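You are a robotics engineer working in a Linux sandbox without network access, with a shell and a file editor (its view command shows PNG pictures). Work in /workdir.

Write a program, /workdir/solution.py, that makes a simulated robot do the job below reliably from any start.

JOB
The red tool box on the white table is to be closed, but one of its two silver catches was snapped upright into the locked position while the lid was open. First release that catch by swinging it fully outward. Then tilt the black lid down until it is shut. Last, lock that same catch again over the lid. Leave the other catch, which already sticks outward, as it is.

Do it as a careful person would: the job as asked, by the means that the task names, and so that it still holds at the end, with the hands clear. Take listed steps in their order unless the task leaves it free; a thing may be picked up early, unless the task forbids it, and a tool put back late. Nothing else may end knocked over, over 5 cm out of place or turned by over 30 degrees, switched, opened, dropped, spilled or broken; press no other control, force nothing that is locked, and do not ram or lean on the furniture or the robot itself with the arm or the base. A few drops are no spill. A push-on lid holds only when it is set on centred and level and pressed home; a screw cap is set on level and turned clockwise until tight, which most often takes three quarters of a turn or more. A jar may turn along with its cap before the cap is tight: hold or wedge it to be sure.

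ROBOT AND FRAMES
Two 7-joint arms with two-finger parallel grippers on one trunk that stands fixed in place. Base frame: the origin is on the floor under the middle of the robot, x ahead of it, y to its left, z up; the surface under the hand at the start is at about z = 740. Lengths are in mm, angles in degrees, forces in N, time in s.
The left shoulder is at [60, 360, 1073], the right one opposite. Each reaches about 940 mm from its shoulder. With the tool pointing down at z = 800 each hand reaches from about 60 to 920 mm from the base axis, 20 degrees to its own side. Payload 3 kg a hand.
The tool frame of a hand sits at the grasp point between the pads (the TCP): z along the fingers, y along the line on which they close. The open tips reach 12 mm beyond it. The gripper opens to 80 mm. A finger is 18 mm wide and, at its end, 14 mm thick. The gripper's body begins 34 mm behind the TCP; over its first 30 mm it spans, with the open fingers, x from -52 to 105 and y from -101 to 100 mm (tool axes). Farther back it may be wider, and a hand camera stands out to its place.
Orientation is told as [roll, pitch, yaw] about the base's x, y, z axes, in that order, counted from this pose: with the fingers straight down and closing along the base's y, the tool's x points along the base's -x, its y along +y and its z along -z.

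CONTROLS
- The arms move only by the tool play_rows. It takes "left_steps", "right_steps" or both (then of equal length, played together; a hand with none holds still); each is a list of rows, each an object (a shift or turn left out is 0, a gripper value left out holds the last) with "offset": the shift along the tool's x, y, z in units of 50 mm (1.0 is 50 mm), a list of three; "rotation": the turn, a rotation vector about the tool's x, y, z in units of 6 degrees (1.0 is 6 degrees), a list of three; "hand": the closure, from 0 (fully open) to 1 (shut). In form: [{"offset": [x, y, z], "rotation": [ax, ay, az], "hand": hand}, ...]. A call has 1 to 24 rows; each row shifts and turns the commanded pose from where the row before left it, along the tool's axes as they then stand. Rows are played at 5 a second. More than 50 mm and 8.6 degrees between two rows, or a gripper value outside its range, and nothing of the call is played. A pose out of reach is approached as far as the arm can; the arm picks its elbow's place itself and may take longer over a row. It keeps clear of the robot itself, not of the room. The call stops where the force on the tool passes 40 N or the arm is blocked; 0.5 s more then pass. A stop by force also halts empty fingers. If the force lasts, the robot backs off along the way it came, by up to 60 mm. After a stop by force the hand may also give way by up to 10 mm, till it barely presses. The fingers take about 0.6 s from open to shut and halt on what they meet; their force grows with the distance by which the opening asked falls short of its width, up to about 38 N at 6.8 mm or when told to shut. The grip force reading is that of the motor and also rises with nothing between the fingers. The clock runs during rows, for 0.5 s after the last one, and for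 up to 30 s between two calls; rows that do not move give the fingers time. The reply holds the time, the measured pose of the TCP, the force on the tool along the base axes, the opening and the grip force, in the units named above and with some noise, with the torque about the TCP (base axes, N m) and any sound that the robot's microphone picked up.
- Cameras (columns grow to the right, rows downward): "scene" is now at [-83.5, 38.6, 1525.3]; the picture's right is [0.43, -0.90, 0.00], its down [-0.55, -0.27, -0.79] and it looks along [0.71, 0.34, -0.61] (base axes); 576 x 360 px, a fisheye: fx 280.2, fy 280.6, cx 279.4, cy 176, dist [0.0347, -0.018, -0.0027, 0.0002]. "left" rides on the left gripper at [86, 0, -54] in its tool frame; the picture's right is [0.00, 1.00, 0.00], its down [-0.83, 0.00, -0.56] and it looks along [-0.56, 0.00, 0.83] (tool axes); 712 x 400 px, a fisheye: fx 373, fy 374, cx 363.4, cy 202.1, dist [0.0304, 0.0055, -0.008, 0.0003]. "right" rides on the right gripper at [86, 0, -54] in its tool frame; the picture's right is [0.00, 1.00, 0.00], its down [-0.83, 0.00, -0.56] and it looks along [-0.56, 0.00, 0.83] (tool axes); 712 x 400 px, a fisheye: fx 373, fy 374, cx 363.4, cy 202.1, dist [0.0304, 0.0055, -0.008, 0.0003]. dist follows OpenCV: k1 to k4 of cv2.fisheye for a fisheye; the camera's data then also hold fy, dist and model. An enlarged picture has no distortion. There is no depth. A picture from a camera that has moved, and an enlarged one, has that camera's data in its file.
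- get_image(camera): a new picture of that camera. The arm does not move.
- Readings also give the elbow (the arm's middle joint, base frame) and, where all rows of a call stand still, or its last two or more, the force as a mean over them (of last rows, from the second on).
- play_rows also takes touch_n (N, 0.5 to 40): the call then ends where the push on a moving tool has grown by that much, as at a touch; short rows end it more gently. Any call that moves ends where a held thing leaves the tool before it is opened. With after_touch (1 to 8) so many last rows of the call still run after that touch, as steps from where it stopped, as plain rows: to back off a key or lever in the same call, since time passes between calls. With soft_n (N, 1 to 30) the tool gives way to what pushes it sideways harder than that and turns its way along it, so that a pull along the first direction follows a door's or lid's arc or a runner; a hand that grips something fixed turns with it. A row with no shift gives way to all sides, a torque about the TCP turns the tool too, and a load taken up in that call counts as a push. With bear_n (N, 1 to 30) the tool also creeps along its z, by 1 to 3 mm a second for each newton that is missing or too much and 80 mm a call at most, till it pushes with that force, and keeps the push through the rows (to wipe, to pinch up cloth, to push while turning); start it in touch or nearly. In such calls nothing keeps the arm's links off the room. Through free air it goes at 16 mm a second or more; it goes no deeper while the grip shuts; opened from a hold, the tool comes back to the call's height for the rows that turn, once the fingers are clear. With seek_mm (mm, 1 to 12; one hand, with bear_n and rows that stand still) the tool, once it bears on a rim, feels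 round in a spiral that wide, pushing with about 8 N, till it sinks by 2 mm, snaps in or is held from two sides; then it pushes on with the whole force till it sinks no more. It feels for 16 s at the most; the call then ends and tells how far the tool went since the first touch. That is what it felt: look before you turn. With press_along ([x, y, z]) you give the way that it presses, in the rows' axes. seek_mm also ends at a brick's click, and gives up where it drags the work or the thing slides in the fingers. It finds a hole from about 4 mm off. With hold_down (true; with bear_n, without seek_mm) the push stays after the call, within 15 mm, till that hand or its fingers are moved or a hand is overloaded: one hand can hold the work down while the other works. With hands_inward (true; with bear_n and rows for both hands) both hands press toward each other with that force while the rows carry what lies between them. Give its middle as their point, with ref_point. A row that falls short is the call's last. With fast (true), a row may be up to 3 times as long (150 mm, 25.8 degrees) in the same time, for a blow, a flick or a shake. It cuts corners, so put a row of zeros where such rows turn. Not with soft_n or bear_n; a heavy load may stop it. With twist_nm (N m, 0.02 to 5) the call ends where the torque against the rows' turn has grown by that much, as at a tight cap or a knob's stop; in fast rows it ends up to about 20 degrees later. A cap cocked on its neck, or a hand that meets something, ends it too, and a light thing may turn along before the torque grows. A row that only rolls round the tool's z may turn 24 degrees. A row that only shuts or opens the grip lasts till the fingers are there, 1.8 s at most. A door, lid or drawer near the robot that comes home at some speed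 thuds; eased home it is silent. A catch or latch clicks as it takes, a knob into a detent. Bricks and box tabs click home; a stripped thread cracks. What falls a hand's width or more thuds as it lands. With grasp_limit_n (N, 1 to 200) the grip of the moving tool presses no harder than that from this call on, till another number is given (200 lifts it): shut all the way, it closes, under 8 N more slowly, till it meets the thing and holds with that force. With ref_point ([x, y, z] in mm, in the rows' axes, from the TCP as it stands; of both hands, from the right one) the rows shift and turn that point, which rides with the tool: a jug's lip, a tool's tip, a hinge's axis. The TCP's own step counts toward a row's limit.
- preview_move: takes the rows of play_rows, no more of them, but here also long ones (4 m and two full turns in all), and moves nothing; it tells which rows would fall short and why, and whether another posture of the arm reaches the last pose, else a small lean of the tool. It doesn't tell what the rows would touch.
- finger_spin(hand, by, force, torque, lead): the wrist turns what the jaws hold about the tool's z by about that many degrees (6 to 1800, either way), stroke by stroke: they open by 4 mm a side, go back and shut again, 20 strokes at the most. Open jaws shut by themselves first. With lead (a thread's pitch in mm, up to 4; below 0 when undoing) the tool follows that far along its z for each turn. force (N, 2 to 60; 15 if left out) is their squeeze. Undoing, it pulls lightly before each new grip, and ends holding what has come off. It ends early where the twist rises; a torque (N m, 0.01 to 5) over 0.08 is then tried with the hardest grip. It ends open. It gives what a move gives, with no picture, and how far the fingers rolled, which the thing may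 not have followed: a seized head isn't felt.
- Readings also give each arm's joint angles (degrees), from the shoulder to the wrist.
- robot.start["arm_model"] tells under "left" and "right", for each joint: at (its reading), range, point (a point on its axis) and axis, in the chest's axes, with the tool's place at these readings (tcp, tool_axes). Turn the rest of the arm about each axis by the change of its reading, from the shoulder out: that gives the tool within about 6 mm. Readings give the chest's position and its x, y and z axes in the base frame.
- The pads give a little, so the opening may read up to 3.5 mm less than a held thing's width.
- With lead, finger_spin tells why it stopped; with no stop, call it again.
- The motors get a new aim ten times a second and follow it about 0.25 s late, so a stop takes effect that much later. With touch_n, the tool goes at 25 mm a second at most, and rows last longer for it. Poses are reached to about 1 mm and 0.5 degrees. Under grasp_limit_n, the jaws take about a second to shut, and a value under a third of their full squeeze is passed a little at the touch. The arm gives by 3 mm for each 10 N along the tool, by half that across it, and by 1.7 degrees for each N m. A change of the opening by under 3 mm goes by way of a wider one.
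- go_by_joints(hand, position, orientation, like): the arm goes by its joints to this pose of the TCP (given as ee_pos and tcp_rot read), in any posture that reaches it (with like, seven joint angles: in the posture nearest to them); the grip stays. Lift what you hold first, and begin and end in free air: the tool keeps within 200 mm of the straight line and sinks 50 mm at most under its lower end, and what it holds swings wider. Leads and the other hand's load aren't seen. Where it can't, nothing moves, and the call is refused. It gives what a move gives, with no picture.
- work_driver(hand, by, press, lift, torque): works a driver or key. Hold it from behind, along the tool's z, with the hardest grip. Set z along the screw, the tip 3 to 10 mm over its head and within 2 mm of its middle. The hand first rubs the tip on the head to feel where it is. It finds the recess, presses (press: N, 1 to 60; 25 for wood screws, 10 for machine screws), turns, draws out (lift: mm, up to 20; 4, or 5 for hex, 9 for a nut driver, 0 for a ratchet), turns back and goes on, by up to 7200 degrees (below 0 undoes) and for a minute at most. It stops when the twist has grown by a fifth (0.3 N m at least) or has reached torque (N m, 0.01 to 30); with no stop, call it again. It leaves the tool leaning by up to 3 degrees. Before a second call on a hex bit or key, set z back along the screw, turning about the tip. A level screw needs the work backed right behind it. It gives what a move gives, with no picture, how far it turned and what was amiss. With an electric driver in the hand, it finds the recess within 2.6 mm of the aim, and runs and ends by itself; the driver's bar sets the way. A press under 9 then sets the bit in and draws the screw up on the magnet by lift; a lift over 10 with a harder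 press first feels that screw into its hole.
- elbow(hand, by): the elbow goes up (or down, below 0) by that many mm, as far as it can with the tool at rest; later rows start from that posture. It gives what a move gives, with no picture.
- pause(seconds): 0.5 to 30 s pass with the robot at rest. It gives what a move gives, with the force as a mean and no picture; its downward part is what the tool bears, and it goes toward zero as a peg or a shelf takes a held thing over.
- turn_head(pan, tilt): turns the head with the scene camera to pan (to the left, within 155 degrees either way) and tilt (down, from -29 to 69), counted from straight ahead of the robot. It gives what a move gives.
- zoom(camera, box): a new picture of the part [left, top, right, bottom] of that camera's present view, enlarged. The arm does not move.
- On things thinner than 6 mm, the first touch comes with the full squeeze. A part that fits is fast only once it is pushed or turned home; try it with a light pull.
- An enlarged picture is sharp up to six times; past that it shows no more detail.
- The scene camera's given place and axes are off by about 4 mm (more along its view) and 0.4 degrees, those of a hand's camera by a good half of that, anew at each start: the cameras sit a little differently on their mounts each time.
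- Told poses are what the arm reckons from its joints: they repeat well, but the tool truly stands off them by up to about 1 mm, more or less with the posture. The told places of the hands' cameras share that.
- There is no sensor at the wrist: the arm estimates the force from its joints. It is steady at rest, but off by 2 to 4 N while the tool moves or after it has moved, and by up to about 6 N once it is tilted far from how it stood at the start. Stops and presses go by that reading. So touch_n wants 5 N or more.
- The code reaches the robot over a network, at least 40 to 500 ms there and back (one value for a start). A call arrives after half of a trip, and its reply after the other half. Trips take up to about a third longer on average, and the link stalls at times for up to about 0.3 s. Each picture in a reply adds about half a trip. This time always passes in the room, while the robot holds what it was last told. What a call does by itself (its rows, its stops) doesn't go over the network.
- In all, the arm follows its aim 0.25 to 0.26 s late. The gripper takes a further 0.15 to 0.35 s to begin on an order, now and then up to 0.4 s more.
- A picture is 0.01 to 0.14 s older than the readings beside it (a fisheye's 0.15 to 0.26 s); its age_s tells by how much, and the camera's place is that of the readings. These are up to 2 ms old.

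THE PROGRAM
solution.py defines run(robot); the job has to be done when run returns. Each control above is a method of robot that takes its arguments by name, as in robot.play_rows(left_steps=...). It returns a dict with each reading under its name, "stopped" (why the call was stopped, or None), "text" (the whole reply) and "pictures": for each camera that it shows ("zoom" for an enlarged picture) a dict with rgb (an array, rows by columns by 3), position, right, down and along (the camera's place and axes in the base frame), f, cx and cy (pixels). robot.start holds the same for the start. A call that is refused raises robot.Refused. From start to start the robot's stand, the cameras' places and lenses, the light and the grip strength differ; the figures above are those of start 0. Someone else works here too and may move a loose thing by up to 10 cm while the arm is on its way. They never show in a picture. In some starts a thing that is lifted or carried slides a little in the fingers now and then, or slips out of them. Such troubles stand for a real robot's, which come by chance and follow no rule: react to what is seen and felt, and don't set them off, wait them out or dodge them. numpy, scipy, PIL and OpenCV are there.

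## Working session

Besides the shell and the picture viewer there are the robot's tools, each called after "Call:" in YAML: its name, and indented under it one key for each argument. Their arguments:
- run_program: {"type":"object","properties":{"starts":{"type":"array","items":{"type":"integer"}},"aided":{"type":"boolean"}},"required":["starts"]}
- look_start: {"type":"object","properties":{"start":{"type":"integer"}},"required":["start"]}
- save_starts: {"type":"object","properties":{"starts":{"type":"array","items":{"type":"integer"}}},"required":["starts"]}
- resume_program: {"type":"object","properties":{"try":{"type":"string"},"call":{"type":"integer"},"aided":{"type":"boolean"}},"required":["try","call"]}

Start 0 reads:
time_s: 0.0
left_ee_pos: [536.6, 180.3, 1272.8]
left_tcp_rot: [0.0, 0.0, 0.0]
left_wrist_force: [0.0, 0.0, 0.0]
left_moment: [0.0, 0.0, 0.0]
left_grip_width: 80.0
left_gripper_force: 0.2
left_joint angles: [15.1, -8.1, 5.1, 98.1, 0.7, 90.0, 20.1]
left_elbow: [93.9, 343.1, 1397.1]
right_ee_pos: [549.7, -211.5, 1218.9]
right_tcp_rot: [0.0, 0.0, 0.0]
right_wrist_force: [0.0, 0.0, 0.0]
right_moment: [0.0, 0.0, 0.0]
right_grip_width: 80.0
right_gripper_force: 0.1
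right_joint angles: [11.0, -9.1, 5.4, 107.1, 0.9, 81.9, 16.2]
right_elbow: [89.0, -346.1, 1398.2]
chest position: [0.2, -0.1, 1072.9]
chest axes: [[1.0, 0.0, 0.0], [0.0, 1.0, 0.0], [0.0, 0.0, 1.0]]
head pan, tilt: [25.6, 37.9]
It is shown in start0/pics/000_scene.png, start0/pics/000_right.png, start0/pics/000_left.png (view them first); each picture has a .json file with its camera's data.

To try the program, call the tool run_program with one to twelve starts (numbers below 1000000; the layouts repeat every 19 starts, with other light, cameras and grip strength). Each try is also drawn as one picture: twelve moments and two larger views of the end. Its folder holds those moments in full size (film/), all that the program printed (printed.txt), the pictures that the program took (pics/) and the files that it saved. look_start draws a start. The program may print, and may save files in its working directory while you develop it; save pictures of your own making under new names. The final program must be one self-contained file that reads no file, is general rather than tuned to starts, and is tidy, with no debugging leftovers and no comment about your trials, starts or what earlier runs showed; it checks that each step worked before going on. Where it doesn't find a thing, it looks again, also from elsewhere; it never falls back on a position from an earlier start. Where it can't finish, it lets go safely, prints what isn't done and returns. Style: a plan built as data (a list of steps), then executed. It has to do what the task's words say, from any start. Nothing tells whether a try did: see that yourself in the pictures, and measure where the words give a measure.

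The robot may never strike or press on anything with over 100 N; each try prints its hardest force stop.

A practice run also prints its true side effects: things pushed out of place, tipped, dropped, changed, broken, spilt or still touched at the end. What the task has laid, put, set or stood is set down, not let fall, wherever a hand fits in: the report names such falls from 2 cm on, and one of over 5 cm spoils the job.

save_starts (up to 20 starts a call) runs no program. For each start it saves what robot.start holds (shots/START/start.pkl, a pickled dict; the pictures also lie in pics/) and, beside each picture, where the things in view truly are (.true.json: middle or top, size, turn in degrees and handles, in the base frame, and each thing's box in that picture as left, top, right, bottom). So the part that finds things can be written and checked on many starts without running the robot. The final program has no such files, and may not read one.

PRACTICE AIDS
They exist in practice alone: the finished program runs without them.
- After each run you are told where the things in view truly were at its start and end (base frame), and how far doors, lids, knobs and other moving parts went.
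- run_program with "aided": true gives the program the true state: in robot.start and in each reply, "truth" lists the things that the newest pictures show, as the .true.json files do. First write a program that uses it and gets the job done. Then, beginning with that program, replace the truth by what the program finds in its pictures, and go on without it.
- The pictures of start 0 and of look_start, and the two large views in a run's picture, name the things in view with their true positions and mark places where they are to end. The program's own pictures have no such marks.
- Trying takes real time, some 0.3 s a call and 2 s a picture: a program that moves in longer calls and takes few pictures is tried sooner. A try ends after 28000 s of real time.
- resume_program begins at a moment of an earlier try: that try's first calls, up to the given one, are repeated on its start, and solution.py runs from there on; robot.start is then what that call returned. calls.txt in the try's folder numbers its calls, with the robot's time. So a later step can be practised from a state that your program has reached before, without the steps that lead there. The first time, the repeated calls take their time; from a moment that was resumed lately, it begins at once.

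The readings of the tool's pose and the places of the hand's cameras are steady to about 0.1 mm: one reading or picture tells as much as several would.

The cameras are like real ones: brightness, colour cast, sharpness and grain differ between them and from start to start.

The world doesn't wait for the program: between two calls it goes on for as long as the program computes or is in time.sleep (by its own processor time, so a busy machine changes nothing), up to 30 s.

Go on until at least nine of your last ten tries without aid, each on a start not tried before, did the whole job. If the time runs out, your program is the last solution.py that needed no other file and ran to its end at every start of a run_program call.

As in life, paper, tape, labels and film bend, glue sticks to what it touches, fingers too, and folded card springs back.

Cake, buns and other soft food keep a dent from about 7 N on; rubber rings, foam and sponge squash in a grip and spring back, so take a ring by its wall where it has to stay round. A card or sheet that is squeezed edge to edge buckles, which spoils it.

```bash
cd /workdir; ls -laR . | head -50; cat start0/pics/*.json; nproc; python3 -V; pip list 2>/dev/null
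```

```text
.:
total 16
drwxr-xr-x  4 agent agent 4096 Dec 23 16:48 .
drwxr-xr-x 22 root  root  4096 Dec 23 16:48 ..
drwxr-xr-x  2 agent agent 4096 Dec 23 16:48 pics
drwxr-xr-x  3 agent agent 4096 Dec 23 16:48 start0

./pics:
total 8
drwxr-xr-x 2 agent agent 4096 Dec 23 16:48 .
drwxr-xr-x 4 agent agent 4096 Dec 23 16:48 ..

./start0:
total 12
drwxr-xr-x 3 agent agent 4096 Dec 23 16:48 .
drwxr-xr-x 4 agent agent 4096 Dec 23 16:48 ..
drwxr-xr-x 2 agent agent 4096 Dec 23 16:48 pics

./start0/pics:
total 996
drwxr-xr-x 2 agent agent   4096 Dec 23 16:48 .
drwxr-xr-x 3 agent agent   4096 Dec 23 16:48 ..
-rw-r--r-- 1 agent agent    270 Jan  1  1970 000_left.json
-rw-r--r-- 1 agent agent 390743 Jan  1  1970 000_left.png
-rw-r--r-- 1 agent agent    269 Jan  1  1970 000_right.json
-rw-r--r-- 1 agent agent 327568 Jan  1  1970 000_right.png
-rw-r--r-- 1 agent agent    271 Jan  1  1970 000_scene.json
-rw-r--r-- 1 agent agent 276378 Jan  1  1970 000_scene.png
{"position": [450.8, 180.2, 1327.3], "right": [0.0015, 1.0, -0.0004], "down": [0.8264, -0.0009, 0.5631], "along": [0.5631, -0.0011, -0.8264], "f": 373.0, "cx": 363.4, "cy": 202.1, "fy": 374.0, "dist": [0.0304, 0.0055, -0.008, 0.0003], "model": "fisheye", "age_s": 0.171}{"position": [464.8, -211.6, 1274.0], "right": [0.0018, 1.0, 0.0005], "down": [0.8265, -0.0017, 0.5629], "along": [0.5629, -0.0006, -0.8265], "f": 373.0, "cx": 363.4, "cy": 202.1, "fy": 374.0, "dist": [0.0304, 0.0055, -0.008, 0.0003], "model": "fisheye", "age_s": 0.18}{"position": [-83.5, 38.6, 1525.3], "right": [0.4321, -0.9018, 0.0], "down": [-0.5536, -0.2652, -0.7894], "along": [0.7119, 0.3411, -0.6138], "f": 280.2, "cx": 279.4, "cy": 176.0, "fy": 280.6, "dist": [0.0347, -0.018, -0.0027, 0.0002], "model": "fisheye", "age_s": 0.163}2
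Python 3.13.15
```

View /workdir/start0/pics/000_scene.png

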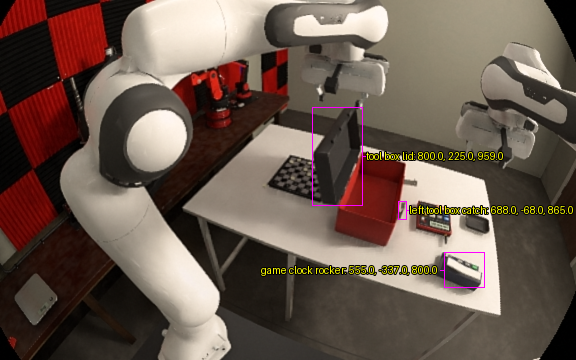

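View /workdir/start0/pics/000_right.png

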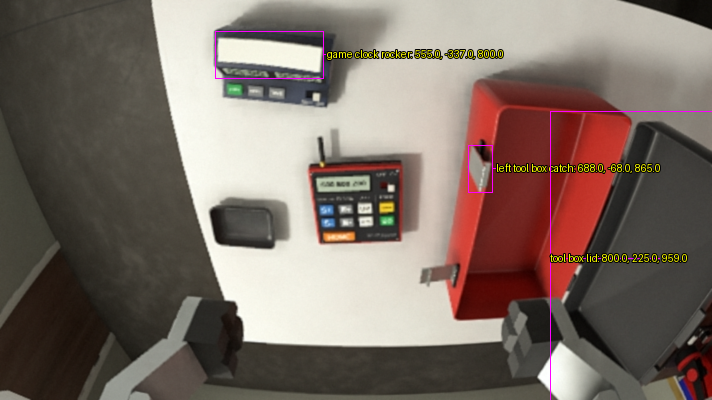

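View /workdir/start0/pics/000_left.png

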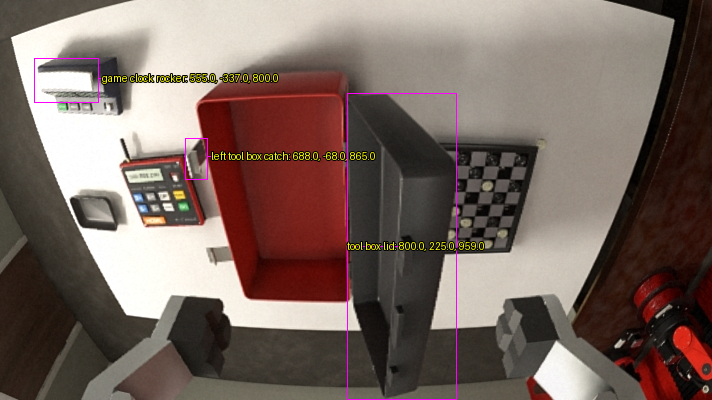

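Call:
save_starts:
  starts: [0,1,2,3,4,5,6,7,8,9,10,11,12,13,14,15,16,17,18]

```text
shots/0: start.pkl, pics/000_scene.true.json, pics/000_right.true.json, pics/000_left.true.json
shots/1: start.pkl, pics/000_scene.true.json, pics/000_right.true.json, pics/000_left.true.json
shots/2: start.pkl, pics/000_scene.true.json, pics/000_right.true.json, pics/000_left.true.json
shots/3: start.pkl, pics/000_scene.true.json, pics/000_right.true.json, pics/000_left.true.json
shots/4: start.pkl, pics/000_scene.true.json, pics/000_right.true.json, pics/000_left.true.json
shots/5: start.pkl, pics/000_scene.true.json, pics/000_right.true.json, pics/000_left.true.json
shots/6: start.pkl, pics/000_scene.true.json, pics/000_right.true.json, pics/000_left.true.json
shots/7: start.pkl, pics/000_scene.true.json, pics/000_right.true.json, pics/000_left.true.json
shots/8: start.pkl, pics/000_scene.true.json, pics/000_right.true.json, pics/000_left.true.json
shots/9: start.pkl, pics/000_scene.true.json, pics/000_right.true.json, pics/000_left.true.json
shots/10: start.pkl, pics/000_scene.true.json, pics/000_right.true.json, pics/000_left.true.json
shots/11: start.pkl, pics/000_scene.true.json, pics/000_right.true.json, pics/000_left.true.json
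shots/12: start.pkl, pics/000_scene.true.json, pics/000_right.true.json, pics/000_left.true.json
shots/13: start.pkl, pics/000_scene.true.json, pics/000_right.true.json, pics/000_left.true.json
shots/14: start.pkl, pics/000_scene.true.json, pics/000_right.true.json, pics/000_left.true.json
shots/15: start.pkl, pics/000_scene.true.json, pics/000_right.true.json, pics/000_left.true.json
shots/16: start.pkl, pics/000_scene.true.json, pics/000_right.true.json, pics/000_left.true.json
shots/17: start.pkl, pics/000_scene.true.json, pics/000_right.true.json, pics/000_left.true.json
shots/18: start.pkl, pics/000_scene.true.json, pics/000_right.true.json, pics/000_left.true.json
```

```bash
cd /workdir; ls shots/0 shots/0/pics; for f in shots/0/pics/*.true.json; do echo $f; cat $f; echo; done; python3 -c "
import pickle
d=pickle.load(open('shots/0/start.pkl','rb'))
for k,v in d.items():
    if k=='pictures':
        for c,p in v.items(): print(c,{a:(b.shape if hasattr(b,'shape') else b) for a,b in p.items()})
    else: print(k,':',v)
"; python3 -c "import cv2,scipy,numpy;print(cv2.__version__,scipy.__version__,numpy.__version__)"; python3 -c "import matplotlib"
```

```text
shots/0:
pics
start.pkl

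shots/0/pics:
000_left.json
000_left.png
000_left.true.json
000_right.json
000_right.png
000_right.true.json
000_scene.json
000_scene.png
000_scene.true.json
shots/0/pics/000_left.true.json
{"time_s": 0.0, "things": [{"name": "left tool box catch", "centre": [688.0, -68.0, 865.0], "handles": [[688.0, -69.0, 886.0]], "moves": "turns", "axis": [1.0, 0.0, 0.0], "pivot": [688.0, -58.0, 833.0], "now": 0.0, "shut_open": [0.0, 80.0], "box": [185, 138, 207, 179]}, {"name": "tool box lid", "centre": [800.0, 225.0, 959.0], "handles": [[800.0, 218.0, 1073.0]], "moves": "turns", "axis": [-1.0, 0.0, 0.0], "pivot": [800.0, 156.0, 864.0], "now": 105.0, "shut_open": [0.0, 105.0], "box": [347, 93, 456, 399]}, {"name": "game clock rocker", "centre": [555.0, -337.0, 800.0], "handles": [[547.0, -392.0, 800.0], [563.0, -283.0, 810.0]], "moves": "turns", "axis": [-0.99, 0.14, 0.0], "pivot": [555.0, -337.0, 794.0], "now": -5.0, "shut_open": [-5.0, 5.0], "box": [34, 58, 98, 102]}]}
shots/0/pics/000_right.true.json
{"time_s": 0.0, "things": [{"name": "left tool box catch", "centre": [688.0, -68.0, 865.0], "handles": [[688.0, -69.0, 886.0]], "moves": "turns", "axis": [1.0, 0.0, 0.0], "pivot": [688.0, -58.0, 833.0], "now": 0.0, "shut_open": [0.0, 80.0], "box": [468, 145, 492, 192]}, {"name": "tool box lid", "centre": [800.0, 225.0, 959.0], "handles": [[800.0, 218.0, 1073.0]], "moves": "turns", "axis": [-1.0, 0.0, 0.0], "pivot": [800.0, 156.0, 864.0], "now": 105.0, "shut_open": [0.0, 105.0], "box": [550, 111, 769, 407]}, {"name": "game clock rocker", "centre": [555.0, -337.0, 800.0], "handles": [[547.0, -392.0, 800.0], [563.0, -283.0, 810.0]], "moves": "turns", "axis": [-0.99, 0.14, 0.0], "pivot": [555.0, -337.0, 794.0], "now": -5.0, "shut_open": [-5.0, 5.0], "box": [215, 31, 323, 78]}]}
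shots/0/pics/000_scene.true.json
{"time_s": 0.0, "things": [{"name": "left tool box catch", "centre": [688.0, -68.0, 865.0], "handles": [[688.0, -69.0, 886.0]], "moves": "turns", "axis": [1.0, 0.0, 0.0], "pivot": [688.0, -58.0, 833.0], "now": 0.0, "shut_open": [0.0, 80.0], "box": [398, 201, 406, 219]}, {"name": "tool box lid", "centre": [800.0, 225.0, 959.0], "handles": [[800.0, 218.0, 1073.0]], "moves": "turns", "axis": [-1.0, 0.0, 0.0], "pivot": [800.0, 156.0, 864.0], "now": 105.0, "shut_open": [0.0, 105.0], "box": [312, 107, 362, 205]}, {"name": "game clock rocker", "centre": [555.0, -337.0, 800.0], "handles": [[547.0, -392.0, 800.0], [563.0, -283.0, 810.0]], "moves": "turns", "axis": [-0.99, 0.14, 0.0], "pivot": [555.0, -337.0, 794.0], "now": -5.0, "shut_open": [-5.0, 5.0], "box": [444, 252, 484, 287]}]}
stopped : None
text : time_s: 0.0
left_ee_pos: [536.6, 180.3, 1272.8]
left_tcp_rot: [0.0, 0.0, 0.0]
left_wrist_force: [0.0, 0.0, 0.0]
left_moment: [0.0, 0.0, 0.0]
left_grip_width: 80.0
left_gripper_force: 0.2
left_joint angles: [15.1, -8.1, 5.1, 98.1, 0.7, 90.0, 20.1]
left_elbow: [93.9, 343.1, 1397.1]
right_ee_pos: [549.7, -211.5, 1218.9]
right_tcp_rot: [0.0, 0.0, 0.0]
right_wrist_force: [0.0, 0.0, 0.0]
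right_moment: [0.0, 0.0, 0.0]
right_grip_width: 80.0
right_gripper_force: 0.1
right_joint angles: [11.0, -9.1, 5.4, 107.1, 0.9, 81.9, 16.2]
right_elbow: [89.0, -346.1, 1398.2]
chest position: [0.2, -0.1, 1072.9]
chest axes: [[1.0, 0.0, 0.0], [0.0, 1.0, 0.0], [0.0, 0.0, 1.0]]
head pan, tilt: [25.6, 37.9]
time_s : 0.0
left_ee_pos : [536.6, 180.3, 1272.8]
left_tcp_rot : [0.0, 0.0, 0.0]
left_wrist_force : [0.0, 0.0, 0.0]
left_moment : [0.0, 0.0, 0.0]
left_grip_width : 80.0
left_gripper_force : 0.2
left_joint angles : [15.1, -8.1, 5.1, 98.1, 0.7, 90.0, 20.1]
left_elbow : [93.9, 343.1, 1397.1]
right_ee_pos : [549.7, -211.5, 1218.9]
right_tcp_rot : [0.0, 0.0, 0.0]
right_wrist_force : [0.0, 0.0, 0.0]
right_moment : [0.0, 0.0, 0.0]
right_grip_width : 80.0
right_gripper_force : 0.1
right_joint angles : [11.0, -9.1, 5.4, 107.1, 0.9, 81.9, 16.2]
right_elbow : [89.0, -346.1, 1398.2]
chest position : [0.2, -0.1, 1072.9]
chest axes : [[1.0, 0.0, 0.0], [0.0, 1.0, 0.0], [0.0, 0.0, 1.0]]
head pan, tilt : [25.6, 37.9]
scene {'position': (3,), 'right': (3,), 'down': (3,), 'along': (3,), 'f': 280.2, 'cx': 279.4, 'cy': 176.0, 'fy': 280.6, 'dist': (4,), 'model': 'fisheye', 'age_s': 0.163, 'rgb': (360, 576, 3)}
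right {'position': (3,), 'right': (3,), 'down': (3,), 'along': (3,), 'f': 373.0, 'cx': 363.4, 'cy': 202.1, 'fy': 374.0, 'dist': (4,), 'model': 'fisheye', 'age_s': 0.18, 'rgb': (400, 712, 3)}
left {'position': (3,), 'right': (3,), 'down': (3,), 'along': (3,), 'f': 373.0, 'cx': 363.4, 'cy': 202.1, 'fy': 374.0, 'dist': (4,), 'model': 'fisheye', 'age_s': 0.171, 'rgb': (400, 712, 3)}
arm_model : {'left': {'at': [15.09, -8.13, 5.05, 98.13, 0.72, 89.97, 20.1], 'range': [[-164.0, 164.0], [-99.0, 99.0], [-164.0, 164.0], [6.0, 174.0], [-164.0, 164.0], [-33.0, 179.0], [-209.0, 119.0]], 'point': [[60.0, 360.0, 0.0], [60.0, 360.0, 0.0], [16.8, 371.6, 312.8], [93.5, 343.4, 324.4], [453.8, 210.6, 406.8], [453.8, 210.6, 406.8], [536.5, 180.3, 299.8]], 'axis': [[0.0, 0.0, -1.0], [0.2604, 0.9655, 0.0], [0.1366, -0.0368, -0.9899], [0.3435, 0.9391, 0.0125], [-0.9391, 0.3435, 0.0005], [0.3435, 0.9391, -0.0001], [0.0, 0.0001, 1.0]], 'slides': [False, False, False, False, False, False, False], 'tcp': [536.5, 180.3, 199.8], 'tool_axes': [[-1.0, -0.0001, 0.0], [-0.0001, 1.0, -0.0001], [0.0, -0.0001, -1.0]]}, 'right': {'at': [10.98, -9.06, 5.39, 107.09, 0.87, 81.91, 16.18], 'range': [[-164.0, 164.0], [-99.0, 99.0], [-164.0, 164.0], [6.0, 174.0], [-164.0, 164.0], [-33.0, 179.0], [-209.0, 119.0]], 'point': [[60.0, -360.0, 0.0], [60.0, -360.0, 0.0], [11.1, -369.5, 312.1], [89.3, -346.4, 325.0], [465.2, -236.0, 352.7], [465.2, -236.0, 352.7], [549.7, -211.5, 245.8]], 'axis': [[0.0, 0.0, 1.0], [-0.1904, 0.9817, 0.0], [-0.1546, -0.03, 0.9875], [-0.2807, 0.9597, -0.0148], [0.9509, 0.2759, -0.1404], [-0.2787, 0.9604, 0.0002], [0.0003, 0.0003, -1.0]], 'slides': [False, False, False, False, False, False, False], 'tcp': [549.8, -211.5, 145.8], 'tool_axes': [[-1.0, 0.0001, -0.0003], [0.0001, 1.0, 0.0003], [0.0003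, 0.0003, -1.0]]}}
4.12.0 1.16.1 2.3.5Traceback (most recent call last):
  File "<string>", line 1, in <module>
    import matplotlib
ModuleNotFoundError: No module named 'matplotlib'
```

```bash
cd /workdir; mkdir -p dev; cat > dev/summ.py <<'E'
import json,pickle,sys,glob,numpy as np
from PIL import Image
for s in range(19):
    d=pickle.load(open(f'shots/{s}/start.pkl','rb'))
    th={}
    for f in glob.glob(f'shots/{s}/pics/*.true.json'):
        for t in json.load(open(f))['things']: th[t['name']]=t
    print(s,'L',d['left_ee_pos'],d['left_tcp_rot'],'R',d['right_ee_pos'],d['right_tcp_rot'],'head',d['head pan, tilt'],'chest',d['chest position'])
    for n,t in th.items():
        print('    ',n,{k:v for k,v in t.items() if k not in('name','box','moves')})
for g,rng in enumerate([range(0,5),range(5,10),range(10,15),range(15,19)]):
    W=Image.new('RGB',(576+712*2,400*5))
    for i,s in enumerate(rng):
        d=pickle.load(open(f'shots/{s}/start.pkl','rb'))
        W.paste(Image.fromarray(d['pictures']['scene']['rgb']),(0,400*i))
        W.paste(Image.fromarray(d['pictures']['right']['rgb']),(576,400*i))
        W.paste(Image.fromarray(d['pictures']['left']['rgb']),(576+712,400*i))
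    W.save(f'dev/m{g}.png')
E
python3 dev/summ.py
```

```text
0 L [536.6, 180.3, 1272.8] [0.0, 0.0, 0.0] R [549.7, -211.5, 1218.9] [0.0, 0.0, 0.0] head [25.6, 37.9] chest [0.2, -0.1, 1072.9]
     left tool box catch {'centre': [688.0, -68.0, 865.0], 'handles': [[688.0, -69.0, 886.0]], 'axis': [1.0, 0.0, 0.0], 'pivot': [688.0, -58.0, 833.0], 'now': 0.0, 'shut_open': [0.0, 80.0]}
     tool box lid {'centre': [800.0, 225.0, 959.0], 'handles': [[800.0, 218.0, 1073.0]], 'axis': [-1.0, 0.0, 0.0], 'pivot': [800.0, 156.0, 864.0], 'now': 105.0, 'shut_open': [0.0, 105.0]}
     game clock rocker {'centre': [555.0, -337.0, 800.0], 'handles': [[547.0, -392.0, 800.0], [563.0, -283.0, 810.0]], 'axis': [-0.99, 0.14, 0.0], 'pivot': [555.0, -337.0, 794.0], 'now': -5.0, 'shut_open': [-5.0, 5.0]}
1 L [474.5, 104.1, 1300.3] [-0.1, -0.1, 0.0] R [522.3, -226.6, 1251.3] [0.0, 0.0, 0.0] head [-11.8, 51.6] chest [0.1, -0.0, 1073.1]
     left tool box catch {'centre': [638.0, -118.0, 865.0], 'handles': [[638.0, -119.0, 886.0]], 'axis': [1.0, 0.0, 0.0], 'pivot': [638.0, -108.0, 833.0], 'now': 0.0, 'shut_open': [0.0, 80.0]}
     tool box lid {'centre': [750.0, 175.0, 959.0], 'handles': [[750.0, 168.0, 1073.0]], 'axis': [-1.0, 0.0, 0.0], 'pivot': [750.0, 106.0, 864.0], 'now': 105.0, 'shut_open': [0.0, 105.0]}
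2 L [500.2, 141.2, 1225.0] [0.0, 0.0, 0.0] R [497.5, -365.9, 1224.7] [0.0, 0.0, 0.1] head [-0.8, 36.2] chest [-0.0, 0.1, 1072.9]
     left tool box catch {'centre': [588.0, -168.0, 865.0], 'handles': [[588.0, -169.0, 886.0]], 'axis': [1.0, 0.0, 0.0], 'pivot': [588.0, -158.0, 833.0], 'now': 0.0, 'shut_open': [0.0, 80.0]}
     tool box lid {'centre': [700.0, 125.0, 959.0], 'handles': [[700.0, 118.0, 1073.0]], 'axis': [-1.0, 0.0, 0.0], 'pivot': [700.0, 56.0, 864.0], 'now': 105.0, 'shut_open': [0.0, 105.0]}
     game clock rocker {'centre': [455.0, -437.0, 800.0], 'handles': [[447.0, -492.0, 800.0], [463.0, -383.0, 810.0]], 'axis': [-0.99, 0.14, 0.0], 'pivot': [455.0, -437.0, 794.0], 'now': -5.0, 'shut_open': [-5.0, 5.0]}
3 L [558.9, 139.8, 1207.3] [0.0, 0.0, 0.0] R [417.1, -307.6, 1306.2] [0.0, 0.0, 0.0] head [-5.8, 26.4] chest [-0.2, -0.1, 1073.0]
     left tool box catch {'centre': [638.0, -168.0, 865.0], 'handles': [[638.0, -169.0, 886.0]], 'axis': [1.0, 0.0, 0.0], 'pivot': [638.0, -158.0, 833.0], 'now': 0.0, 'shut_open': [0.0, 80.0]}
     tool box lid {'centre': [750.0, 125.0, 959.0], 'handles': [[750.0, 118.0, 1073.0]], 'axis': [-1.0, 0.0, 0.0], 'pivot': [750.0, 56.0, 864.0], 'now': 105.0, 'shut_open': [0.0, 105.0]}
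4 L [592.9, 300.1, 1259.4] [0.0, 0.1, 0.0] R [504.6, -178.1, 1304.9] [0.0, 0.0, -0.1] head [32.0, 42.9] chest [-0.1, -0.1, 1073.2]
     left tool box catch {'centre': [688.0, -68.0, 865.0], 'handles': [[688.0, -69.0, 886.0]], 'axis': [1.0, 0.0, 0.0], 'pivot': [688.0, -58.0, 833.0], 'now': 0.0, 'shut_open': [0.0, 80.0]}
     tool box lid {'centre': [800.0, 225.0, 959.0], 'handles': [[800.0, 218.0, 1073.0]], 'axis': [-1.0, 0.0, 0.0], 'pivot': [800.0, 156.0, 864.0], 'now': 105.0, 'shut_open': [0.0, 105.0]}
5 L [561.9, 208.4, 1286.2] [0.0, 0.0, 0.0] R [468.1, -259.4, 1312.5] [0.0, 0.0, 0.0] head [-12.5, 51.9] chest [-0.0, -0.0, 1073.2]
     left tool box catch {'centre': [638.0, -118.0, 865.0], 'handles': [[638.0, -119.0, 886.0]], 'axis': [1.0, 0.0, 0.0], 'pivot': [638.0, -108.0, 833.0], 'now': 0.0, 'shut_open': [0.0, 80.0]}
     tool box lid {'centre': [750.0, 175.0, 959.0], 'handles': [[750.0, 168.0, 1073.0]], 'axis': [-1.0, 0.0, 0.0], 'pivot': [750.0, 106.0, 864.0], 'now': 105.0, 'shut_open': [0.0, 105.0]}
6 L [468.1, 128.2, 1253.3] [0.1, 0.1, 0.0] R [497.0, -259.0, 1209.2] [0.0, 0.0, 0.0] head [-2.7, 61.9] chest [-0.1, 0.0, 1072.8]
     left tool box catch {'centre': [588.0, -168.0, 865.0], 'handles': [[588.0, -169.0, 886.0]], 'axis': [1.0, 0.0, 0.0], 'pivot': [588.0, -158.0, 833.0], 'now': 0.0, 'shut_open': [0.0, 80.0]}
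     tool box lid {'centre': [700.0, 125.0, 959.0], 'handles': [[700.0, 118.0, 1073.0]], 'axis': [-1.0, 0.0, 0.0], 'pivot': [700.0, 56.0, 864.0], 'now': 105.0, 'shut_open': [0.0, 105.0]}
     game clock rocker {'centre': [455.0, -437.0, 800.0], 'handles': [[447.0, -492.0, 800.0], [463.0, -383.0, 810.0]], 'axis': [-0.99, 0.14, 0.0], 'pivot': [455.0, -437.0, 794.0], 'now': -5.0, 'shut_open': [-5.0, 5.0]}
7 L [480.4, 70.9, 1286.7] [0.0, 0.0, 0.0] R [608.3, -322.8, 1224.7] [0.0, 0.0, 0.0] head [-13.1, 22.4] chest [0.1, -0.2, 1073.0]
     left tool box catch {'centre': [638.0, -168.0, 865.0], 'handles': [[638.0, -169.0, 886.0]], 'axis': [1.0, 0.0, 0.0], 'pivot': [638.0, -158.0, 833.0], 'now': 0.0, 'shut_open': [0.0, 80.0]}
     tool box lid {'centre': [750.0, 125.0, 959.0], 'handles': [[750.0, 118.0, 1073.0]], 'axis': [-1.0, 0.0, 0.0], 'pivot': [750.0, 56.0, 864.0], 'now': 105.0, 'shut_open': [0.0, 105.0]}
8 L [560.0, 207.5, 1264.0] [0.0, -0.1, 0.0] R [489.0, -231.2, 1207.8] [0.0, 0.0, 0.0] head [19.1, 56.3] chest [-0.1, 0.1, 1072.9]
     left tool box catch {'centre': [688.0, -68.0, 865.0], 'handles': [[688.0, -69.0, 886.0]], 'axis': [1.0, 0.0, 0.0], 'pivot': [688.0, -58.0, 833.0], 'now': 0.0, 'shut_open': [0.0, 80.0]}
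     tool box lid {'centre': [800.0, 225.0, 959.0], 'handles': [[800.0, 218.0, 1073.0]], 'axis': [-1.0, 0.0, 0.0], 'pivot': [800.0, 156.0, 864.0], 'now': 105.0, 'shut_open': [0.0, 105.0]}
     game clock rocker {'centre': [555.0, -337.0, 800.0], 'handles': [[547.0, -392.0, 800.0], [563.0, -283.0, 810.0]], 'axis': [-0.99, 0.14, 0.0], 'pivot': [555.0, -337.0, 794.0], 'now': -5.0, 'shut_open': [-5.0, 5.0]}
9 L [529.1, 118.0, 1246.3] [-0.1, 0.0, 0.1] R [606.7, -255.5, 1292.0] [0.0, 0.0, 0.0] head [-2.0, 53.7] chest [-0.0, 0.0, 1073.3]
     left tool box catch {'centre': [638.0, -118.0, 865.0], 'handles': [[638.0, -119.0, 886.0]], 'axis': [1.0, 0.0, 0.0], 'pivot': [638.0, -108.0, 833.0], 'now': 0.0, 'shut_open': [0.0, 80.0]}
     tool box lid {'centre': [750.0, 175.0, 959.0], 'handles': [[750.0, 168.0, 1073.0]], 'axis': [-1.0, 0.0, 0.0], 'pivot': [750.0, 106.0, 864.0], 'now': 105.0, 'shut_open': [0.0, 105.0]}
10 L [550.0, 89.3, 1207.3] [0.0, 0.0, 0.0] R [482.8, -378.1, 1271.8] [0.0, 0.0, 0.0] head [15.0, 52.5] chest [-0.0, 0.1, 1073.0]
     left tool box catch {'centre': [588.0, -168.0, 865.0], 'handles': [[588.0, -169.0, 886.0]], 'axis': [1.0, 0.0, 0.0], 'pivot': [588.0, -158.0, 833.0], 'now': 0.0, 'shut_open': [0.0, 80.0]}
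     tool box lid {'centre': [700.0, 125.0, 959.0], 'handles': [[700.0, 118.0, 1073.0]], 'axis': [-1.0, 0.0, 0.0], 'pivot': [700.0, 56.0, 864.0], 'now': 105.0, 'shut_open': [0.0, 105.0]}
11 L [498.7, 154.3, 1255.8] [0.1, 0.0, 0.0] R [610.6, -330.2, 1232.9] [0.0, 0.0, 0.1] head [9.0, 28.4] chest [-0.2, -0.1, 1072.9]
     left tool box catch {'centre': [638.0, -168.0, 865.0], 'handles': [[638.0, -169.0, 886.0]], 'axis': [1.0, 0.0, 0.0], 'pivot': [638.0, -158.0, 833.0], 'now': 0.0, 'shut_open': [0.0, 80.0]}
     tool box lid {'centre': [750.0, 125.0, 959.0], 'handles': [[750.0, 118.0, 1073.0]], 'axis': [-1.0, 0.0, 0.0], 'pivot': [750.0, 56.0, 864.0], 'now': 105.0, 'shut_open': [0.0, 105.0]}
12 L [605.2, 211.3, 1297.8] [0.0, 0.0, 0.0] R [509.6, -246.0, 1220.3] [0.0, 0.0, 0.0] head [10.0, 35.8] chest [-0.0, -0.0, 1073.0]
     left tool box catch {'centre': [688.0, -68.0, 865.0], 'handles': [[688.0, -69.0, 886.0]], 'axis': [1.0, 0.0, 0.0], 'pivot': [688.0, -58.0, 833.0], 'now': 0.0, 'shut_open': [0.0, 80.0]}
     tool box lid {'centre': [800.0, 225.0, 959.0], 'handles': [[800.0, 218.0, 1073.0]], 'axis': [-1.0, 0.0, 0.0], 'pivot': [800.0, 156.0, 864.0], 'now': 105.0, 'shut_open': [0.0, 105.0]}
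     game clock rocker {'centre': [555.0, -337.0, 800.0], 'handles': [[547.0, -392.0, 800.0], [563.0, -283.0, 810.0]], 'axis': [-0.99, 0.14, 0.0], 'pivot': [555.0, -337.0, 794.0], 'now': -5.0, 'shut_open': [-5.0, 5.0]}
13 L [650.7, 238.3, 1208.7] [0.0, 0.0, 0.0] R [559.1, -282.2, 1236.9] [-0.1, -0.1, 0.0] head [19.5, 18.7] chest [-0.1, -0.2, 1072.9]
     left tool box catch {'centre': [638.0, -118.0, 865.0], 'handles': [[638.0, -119.0, 886.0]], 'axis': [1.0, 0.0, 0.0], 'pivot': [638.0, -108.0, 833.0], 'now': 0.0, 'shut_open': [0.0, 80.0]}
     tool box lid {'centre': [750.0, 175.0, 959.0], 'handles': [[750.0, 168.0, 1073.0]], 'axis': [-1.0, 0.0, 0.0], 'pivot': [750.0, 106.0, 864.0], 'now': 105.0, 'shut_open': [0.0, 105.0]}
14 L [540.5, 88.5, 1246.9] [0.0, 0.0, 0.0] R [472.1, -329.5, 1210.2] [0.0, -0.1, 0.0] head [-6.4, 38.8] chest [0.1, 0.1, 1072.9]
     left tool box catch {'centre': [588.0, -168.0, 865.0], 'handles': [[588.0, -169.0, 886.0]], 'axis': [1.0, 0.0, 0.0], 'pivot': [588.0, -158.0, 833.0], 'now': 0.0, 'shut_open': [0.0, 80.0]}
     tool box lid {'centre': [700.0, 125.0, 959.0], 'handles': [[700.0, 118.0, 1073.0]], 'axis': [-1.0, 0.0, 0.0], 'pivot': [700.0, 56.0, 864.0], 'now': 105.0, 'shut_open': [0.0, 105.0]}
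     game clock rocker {'centre': [455.0, -437.0, 800.0], 'handles': [[447.0, -492.0, 800.0], [463.0, -383.0, 810.0]], 'axis': [-0.99, 0.14, 0.0], 'pivot': [455.0, -437.0, 794.0], 'now': -5.0, 'shut_open': [-5.0, 5.0]}
15 L [618.9, 169.6, 1236.4] [0.0, 0.0, 0.0] R [544.8, -324.2, 1303.0] [0.0, 0.0, -0.1] head [19.8, 56.7] chest [-0.0, -0.1, 1072.9]
     left tool box catch {'centre': [638.0, -168.0, 865.0], 'handles': [[638.0, -169.0, 886.0]], 'axis': [1.0, 0.0, 0.0], 'pivot': [638.0, -158.0, 833.0], 'now': 0.0, 'shut_open': [0.0, 80.0]}
     tool box lid {'centre': [750.0, 125.0, 959.0], 'handles': [[750.0, 118.0, 1073.0]], 'axis': [-1.0, 0.0, 0.0], 'pivot': [750.0, 56.0, 864.0], 'now': 105.0, 'shut_open': [0.0, 105.0]}
16 L [474.1, 101.2, 1247.6] [-0.1, 0.0, 0.0] R [496.6, -321.9, 1204.1] [0.0, 0.0, -0.1] head [10.6, 48.5] chest [-0.2, 0.0, 1073.1]
     left tool box catch {'centre': [588.0, -168.0, 865.0], 'handles': [[588.0, -169.0, 886.0]], 'axis': [1.0, 0.0, 0.0], 'pivot': [588.0, -158.0, 833.0], 'now': 0.0, 'shut_open': [0.0, 80.0]}
     tool box lid {'centre': [700.0, 125.0, 959.0], 'handles': [[700.0, 118.0, 1073.0]], 'axis': [-1.0, 0.0, 0.0], 'pivot': [700.0, 56.0, 864.0], 'now': 105.0, 'shut_open': [0.0, 105.0]}
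     game clock rocker {'centre': [455.0, -437.0, 800.0], 'handles': [[447.0, -492.0, 800.0], [463.0, -383.0, 810.0]], 'axis': [-0.99, 0.14, 0.0], 'pivot': [455.0, -437.0, 794.0], 'now': -5.0, 'shut_open': [-5.0, 5.0]}
     game clock power switch {'centre': [527.0, -382.0, 762.0], 'handles': [[527.0, -382.0, 764.0]], 'axis': [0.14, 0.99, 0.0], 'now': 12.0, 'shut_open': [0.0, 12.0]}
17 L [506.4, 143.2, 1242.1] [0.0, 0.0, 0.0] R [482.0, -279.7, 1272.4] [0.0, 0.0, 0.0] head [13.6, 20.0] chest [-0.1, -0.0, 1073.0]
     left tool box catch {'centre': [638.0, -168.0, 865.0], 'handles': [[638.0, -169.0, 886.0]], 'axis': [1.0, 0.0, 0.0], 'pivot': [638.0, -158.0, 833.0], 'now': 0.0, 'shut_open': [0.0, 80.0]}
     tool box lid {'centre': [750.0, 125.0, 959.0], 'handles': [[750.0, 118.0, 1073.0]], 'axis': [-1.0, 0.0, 0.0], 'pivot': [750.0, 56.0, 864.0], 'now': 105.0, 'shut_open': [0.0, 105.0]}
18 L [533.8, 146.9, 1208.3] [0.0, 0.0, 0.0] R [548.3, -320.9, 1255.3] [0.0, 0.0, 0.0] head [0.8, 51.7] chest [-0.0, -0.1, 1072.9]
     left tool box catch {'centre': [638.0, -168.0, 865.0], 'handles': [[638.0, -169.0, 886.0]], 'axis': [1.0, 0.0, 0.0], 'pivot': [638.0, -158.0, 833.0], 'now': 0.0, 'shut_open': [0.0, 80.0]}
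     tool box lid {'centre': [750.0, 125.0, 959.0], 'handles': [[750.0, 118.0, 1073.0]], 'axis': [-1.0, 0.0, 0.0], 'pivot': [750.0, 56.0, 864.0], 'now': 105.0, 'shut_open': [0.0, 105.0]}
```

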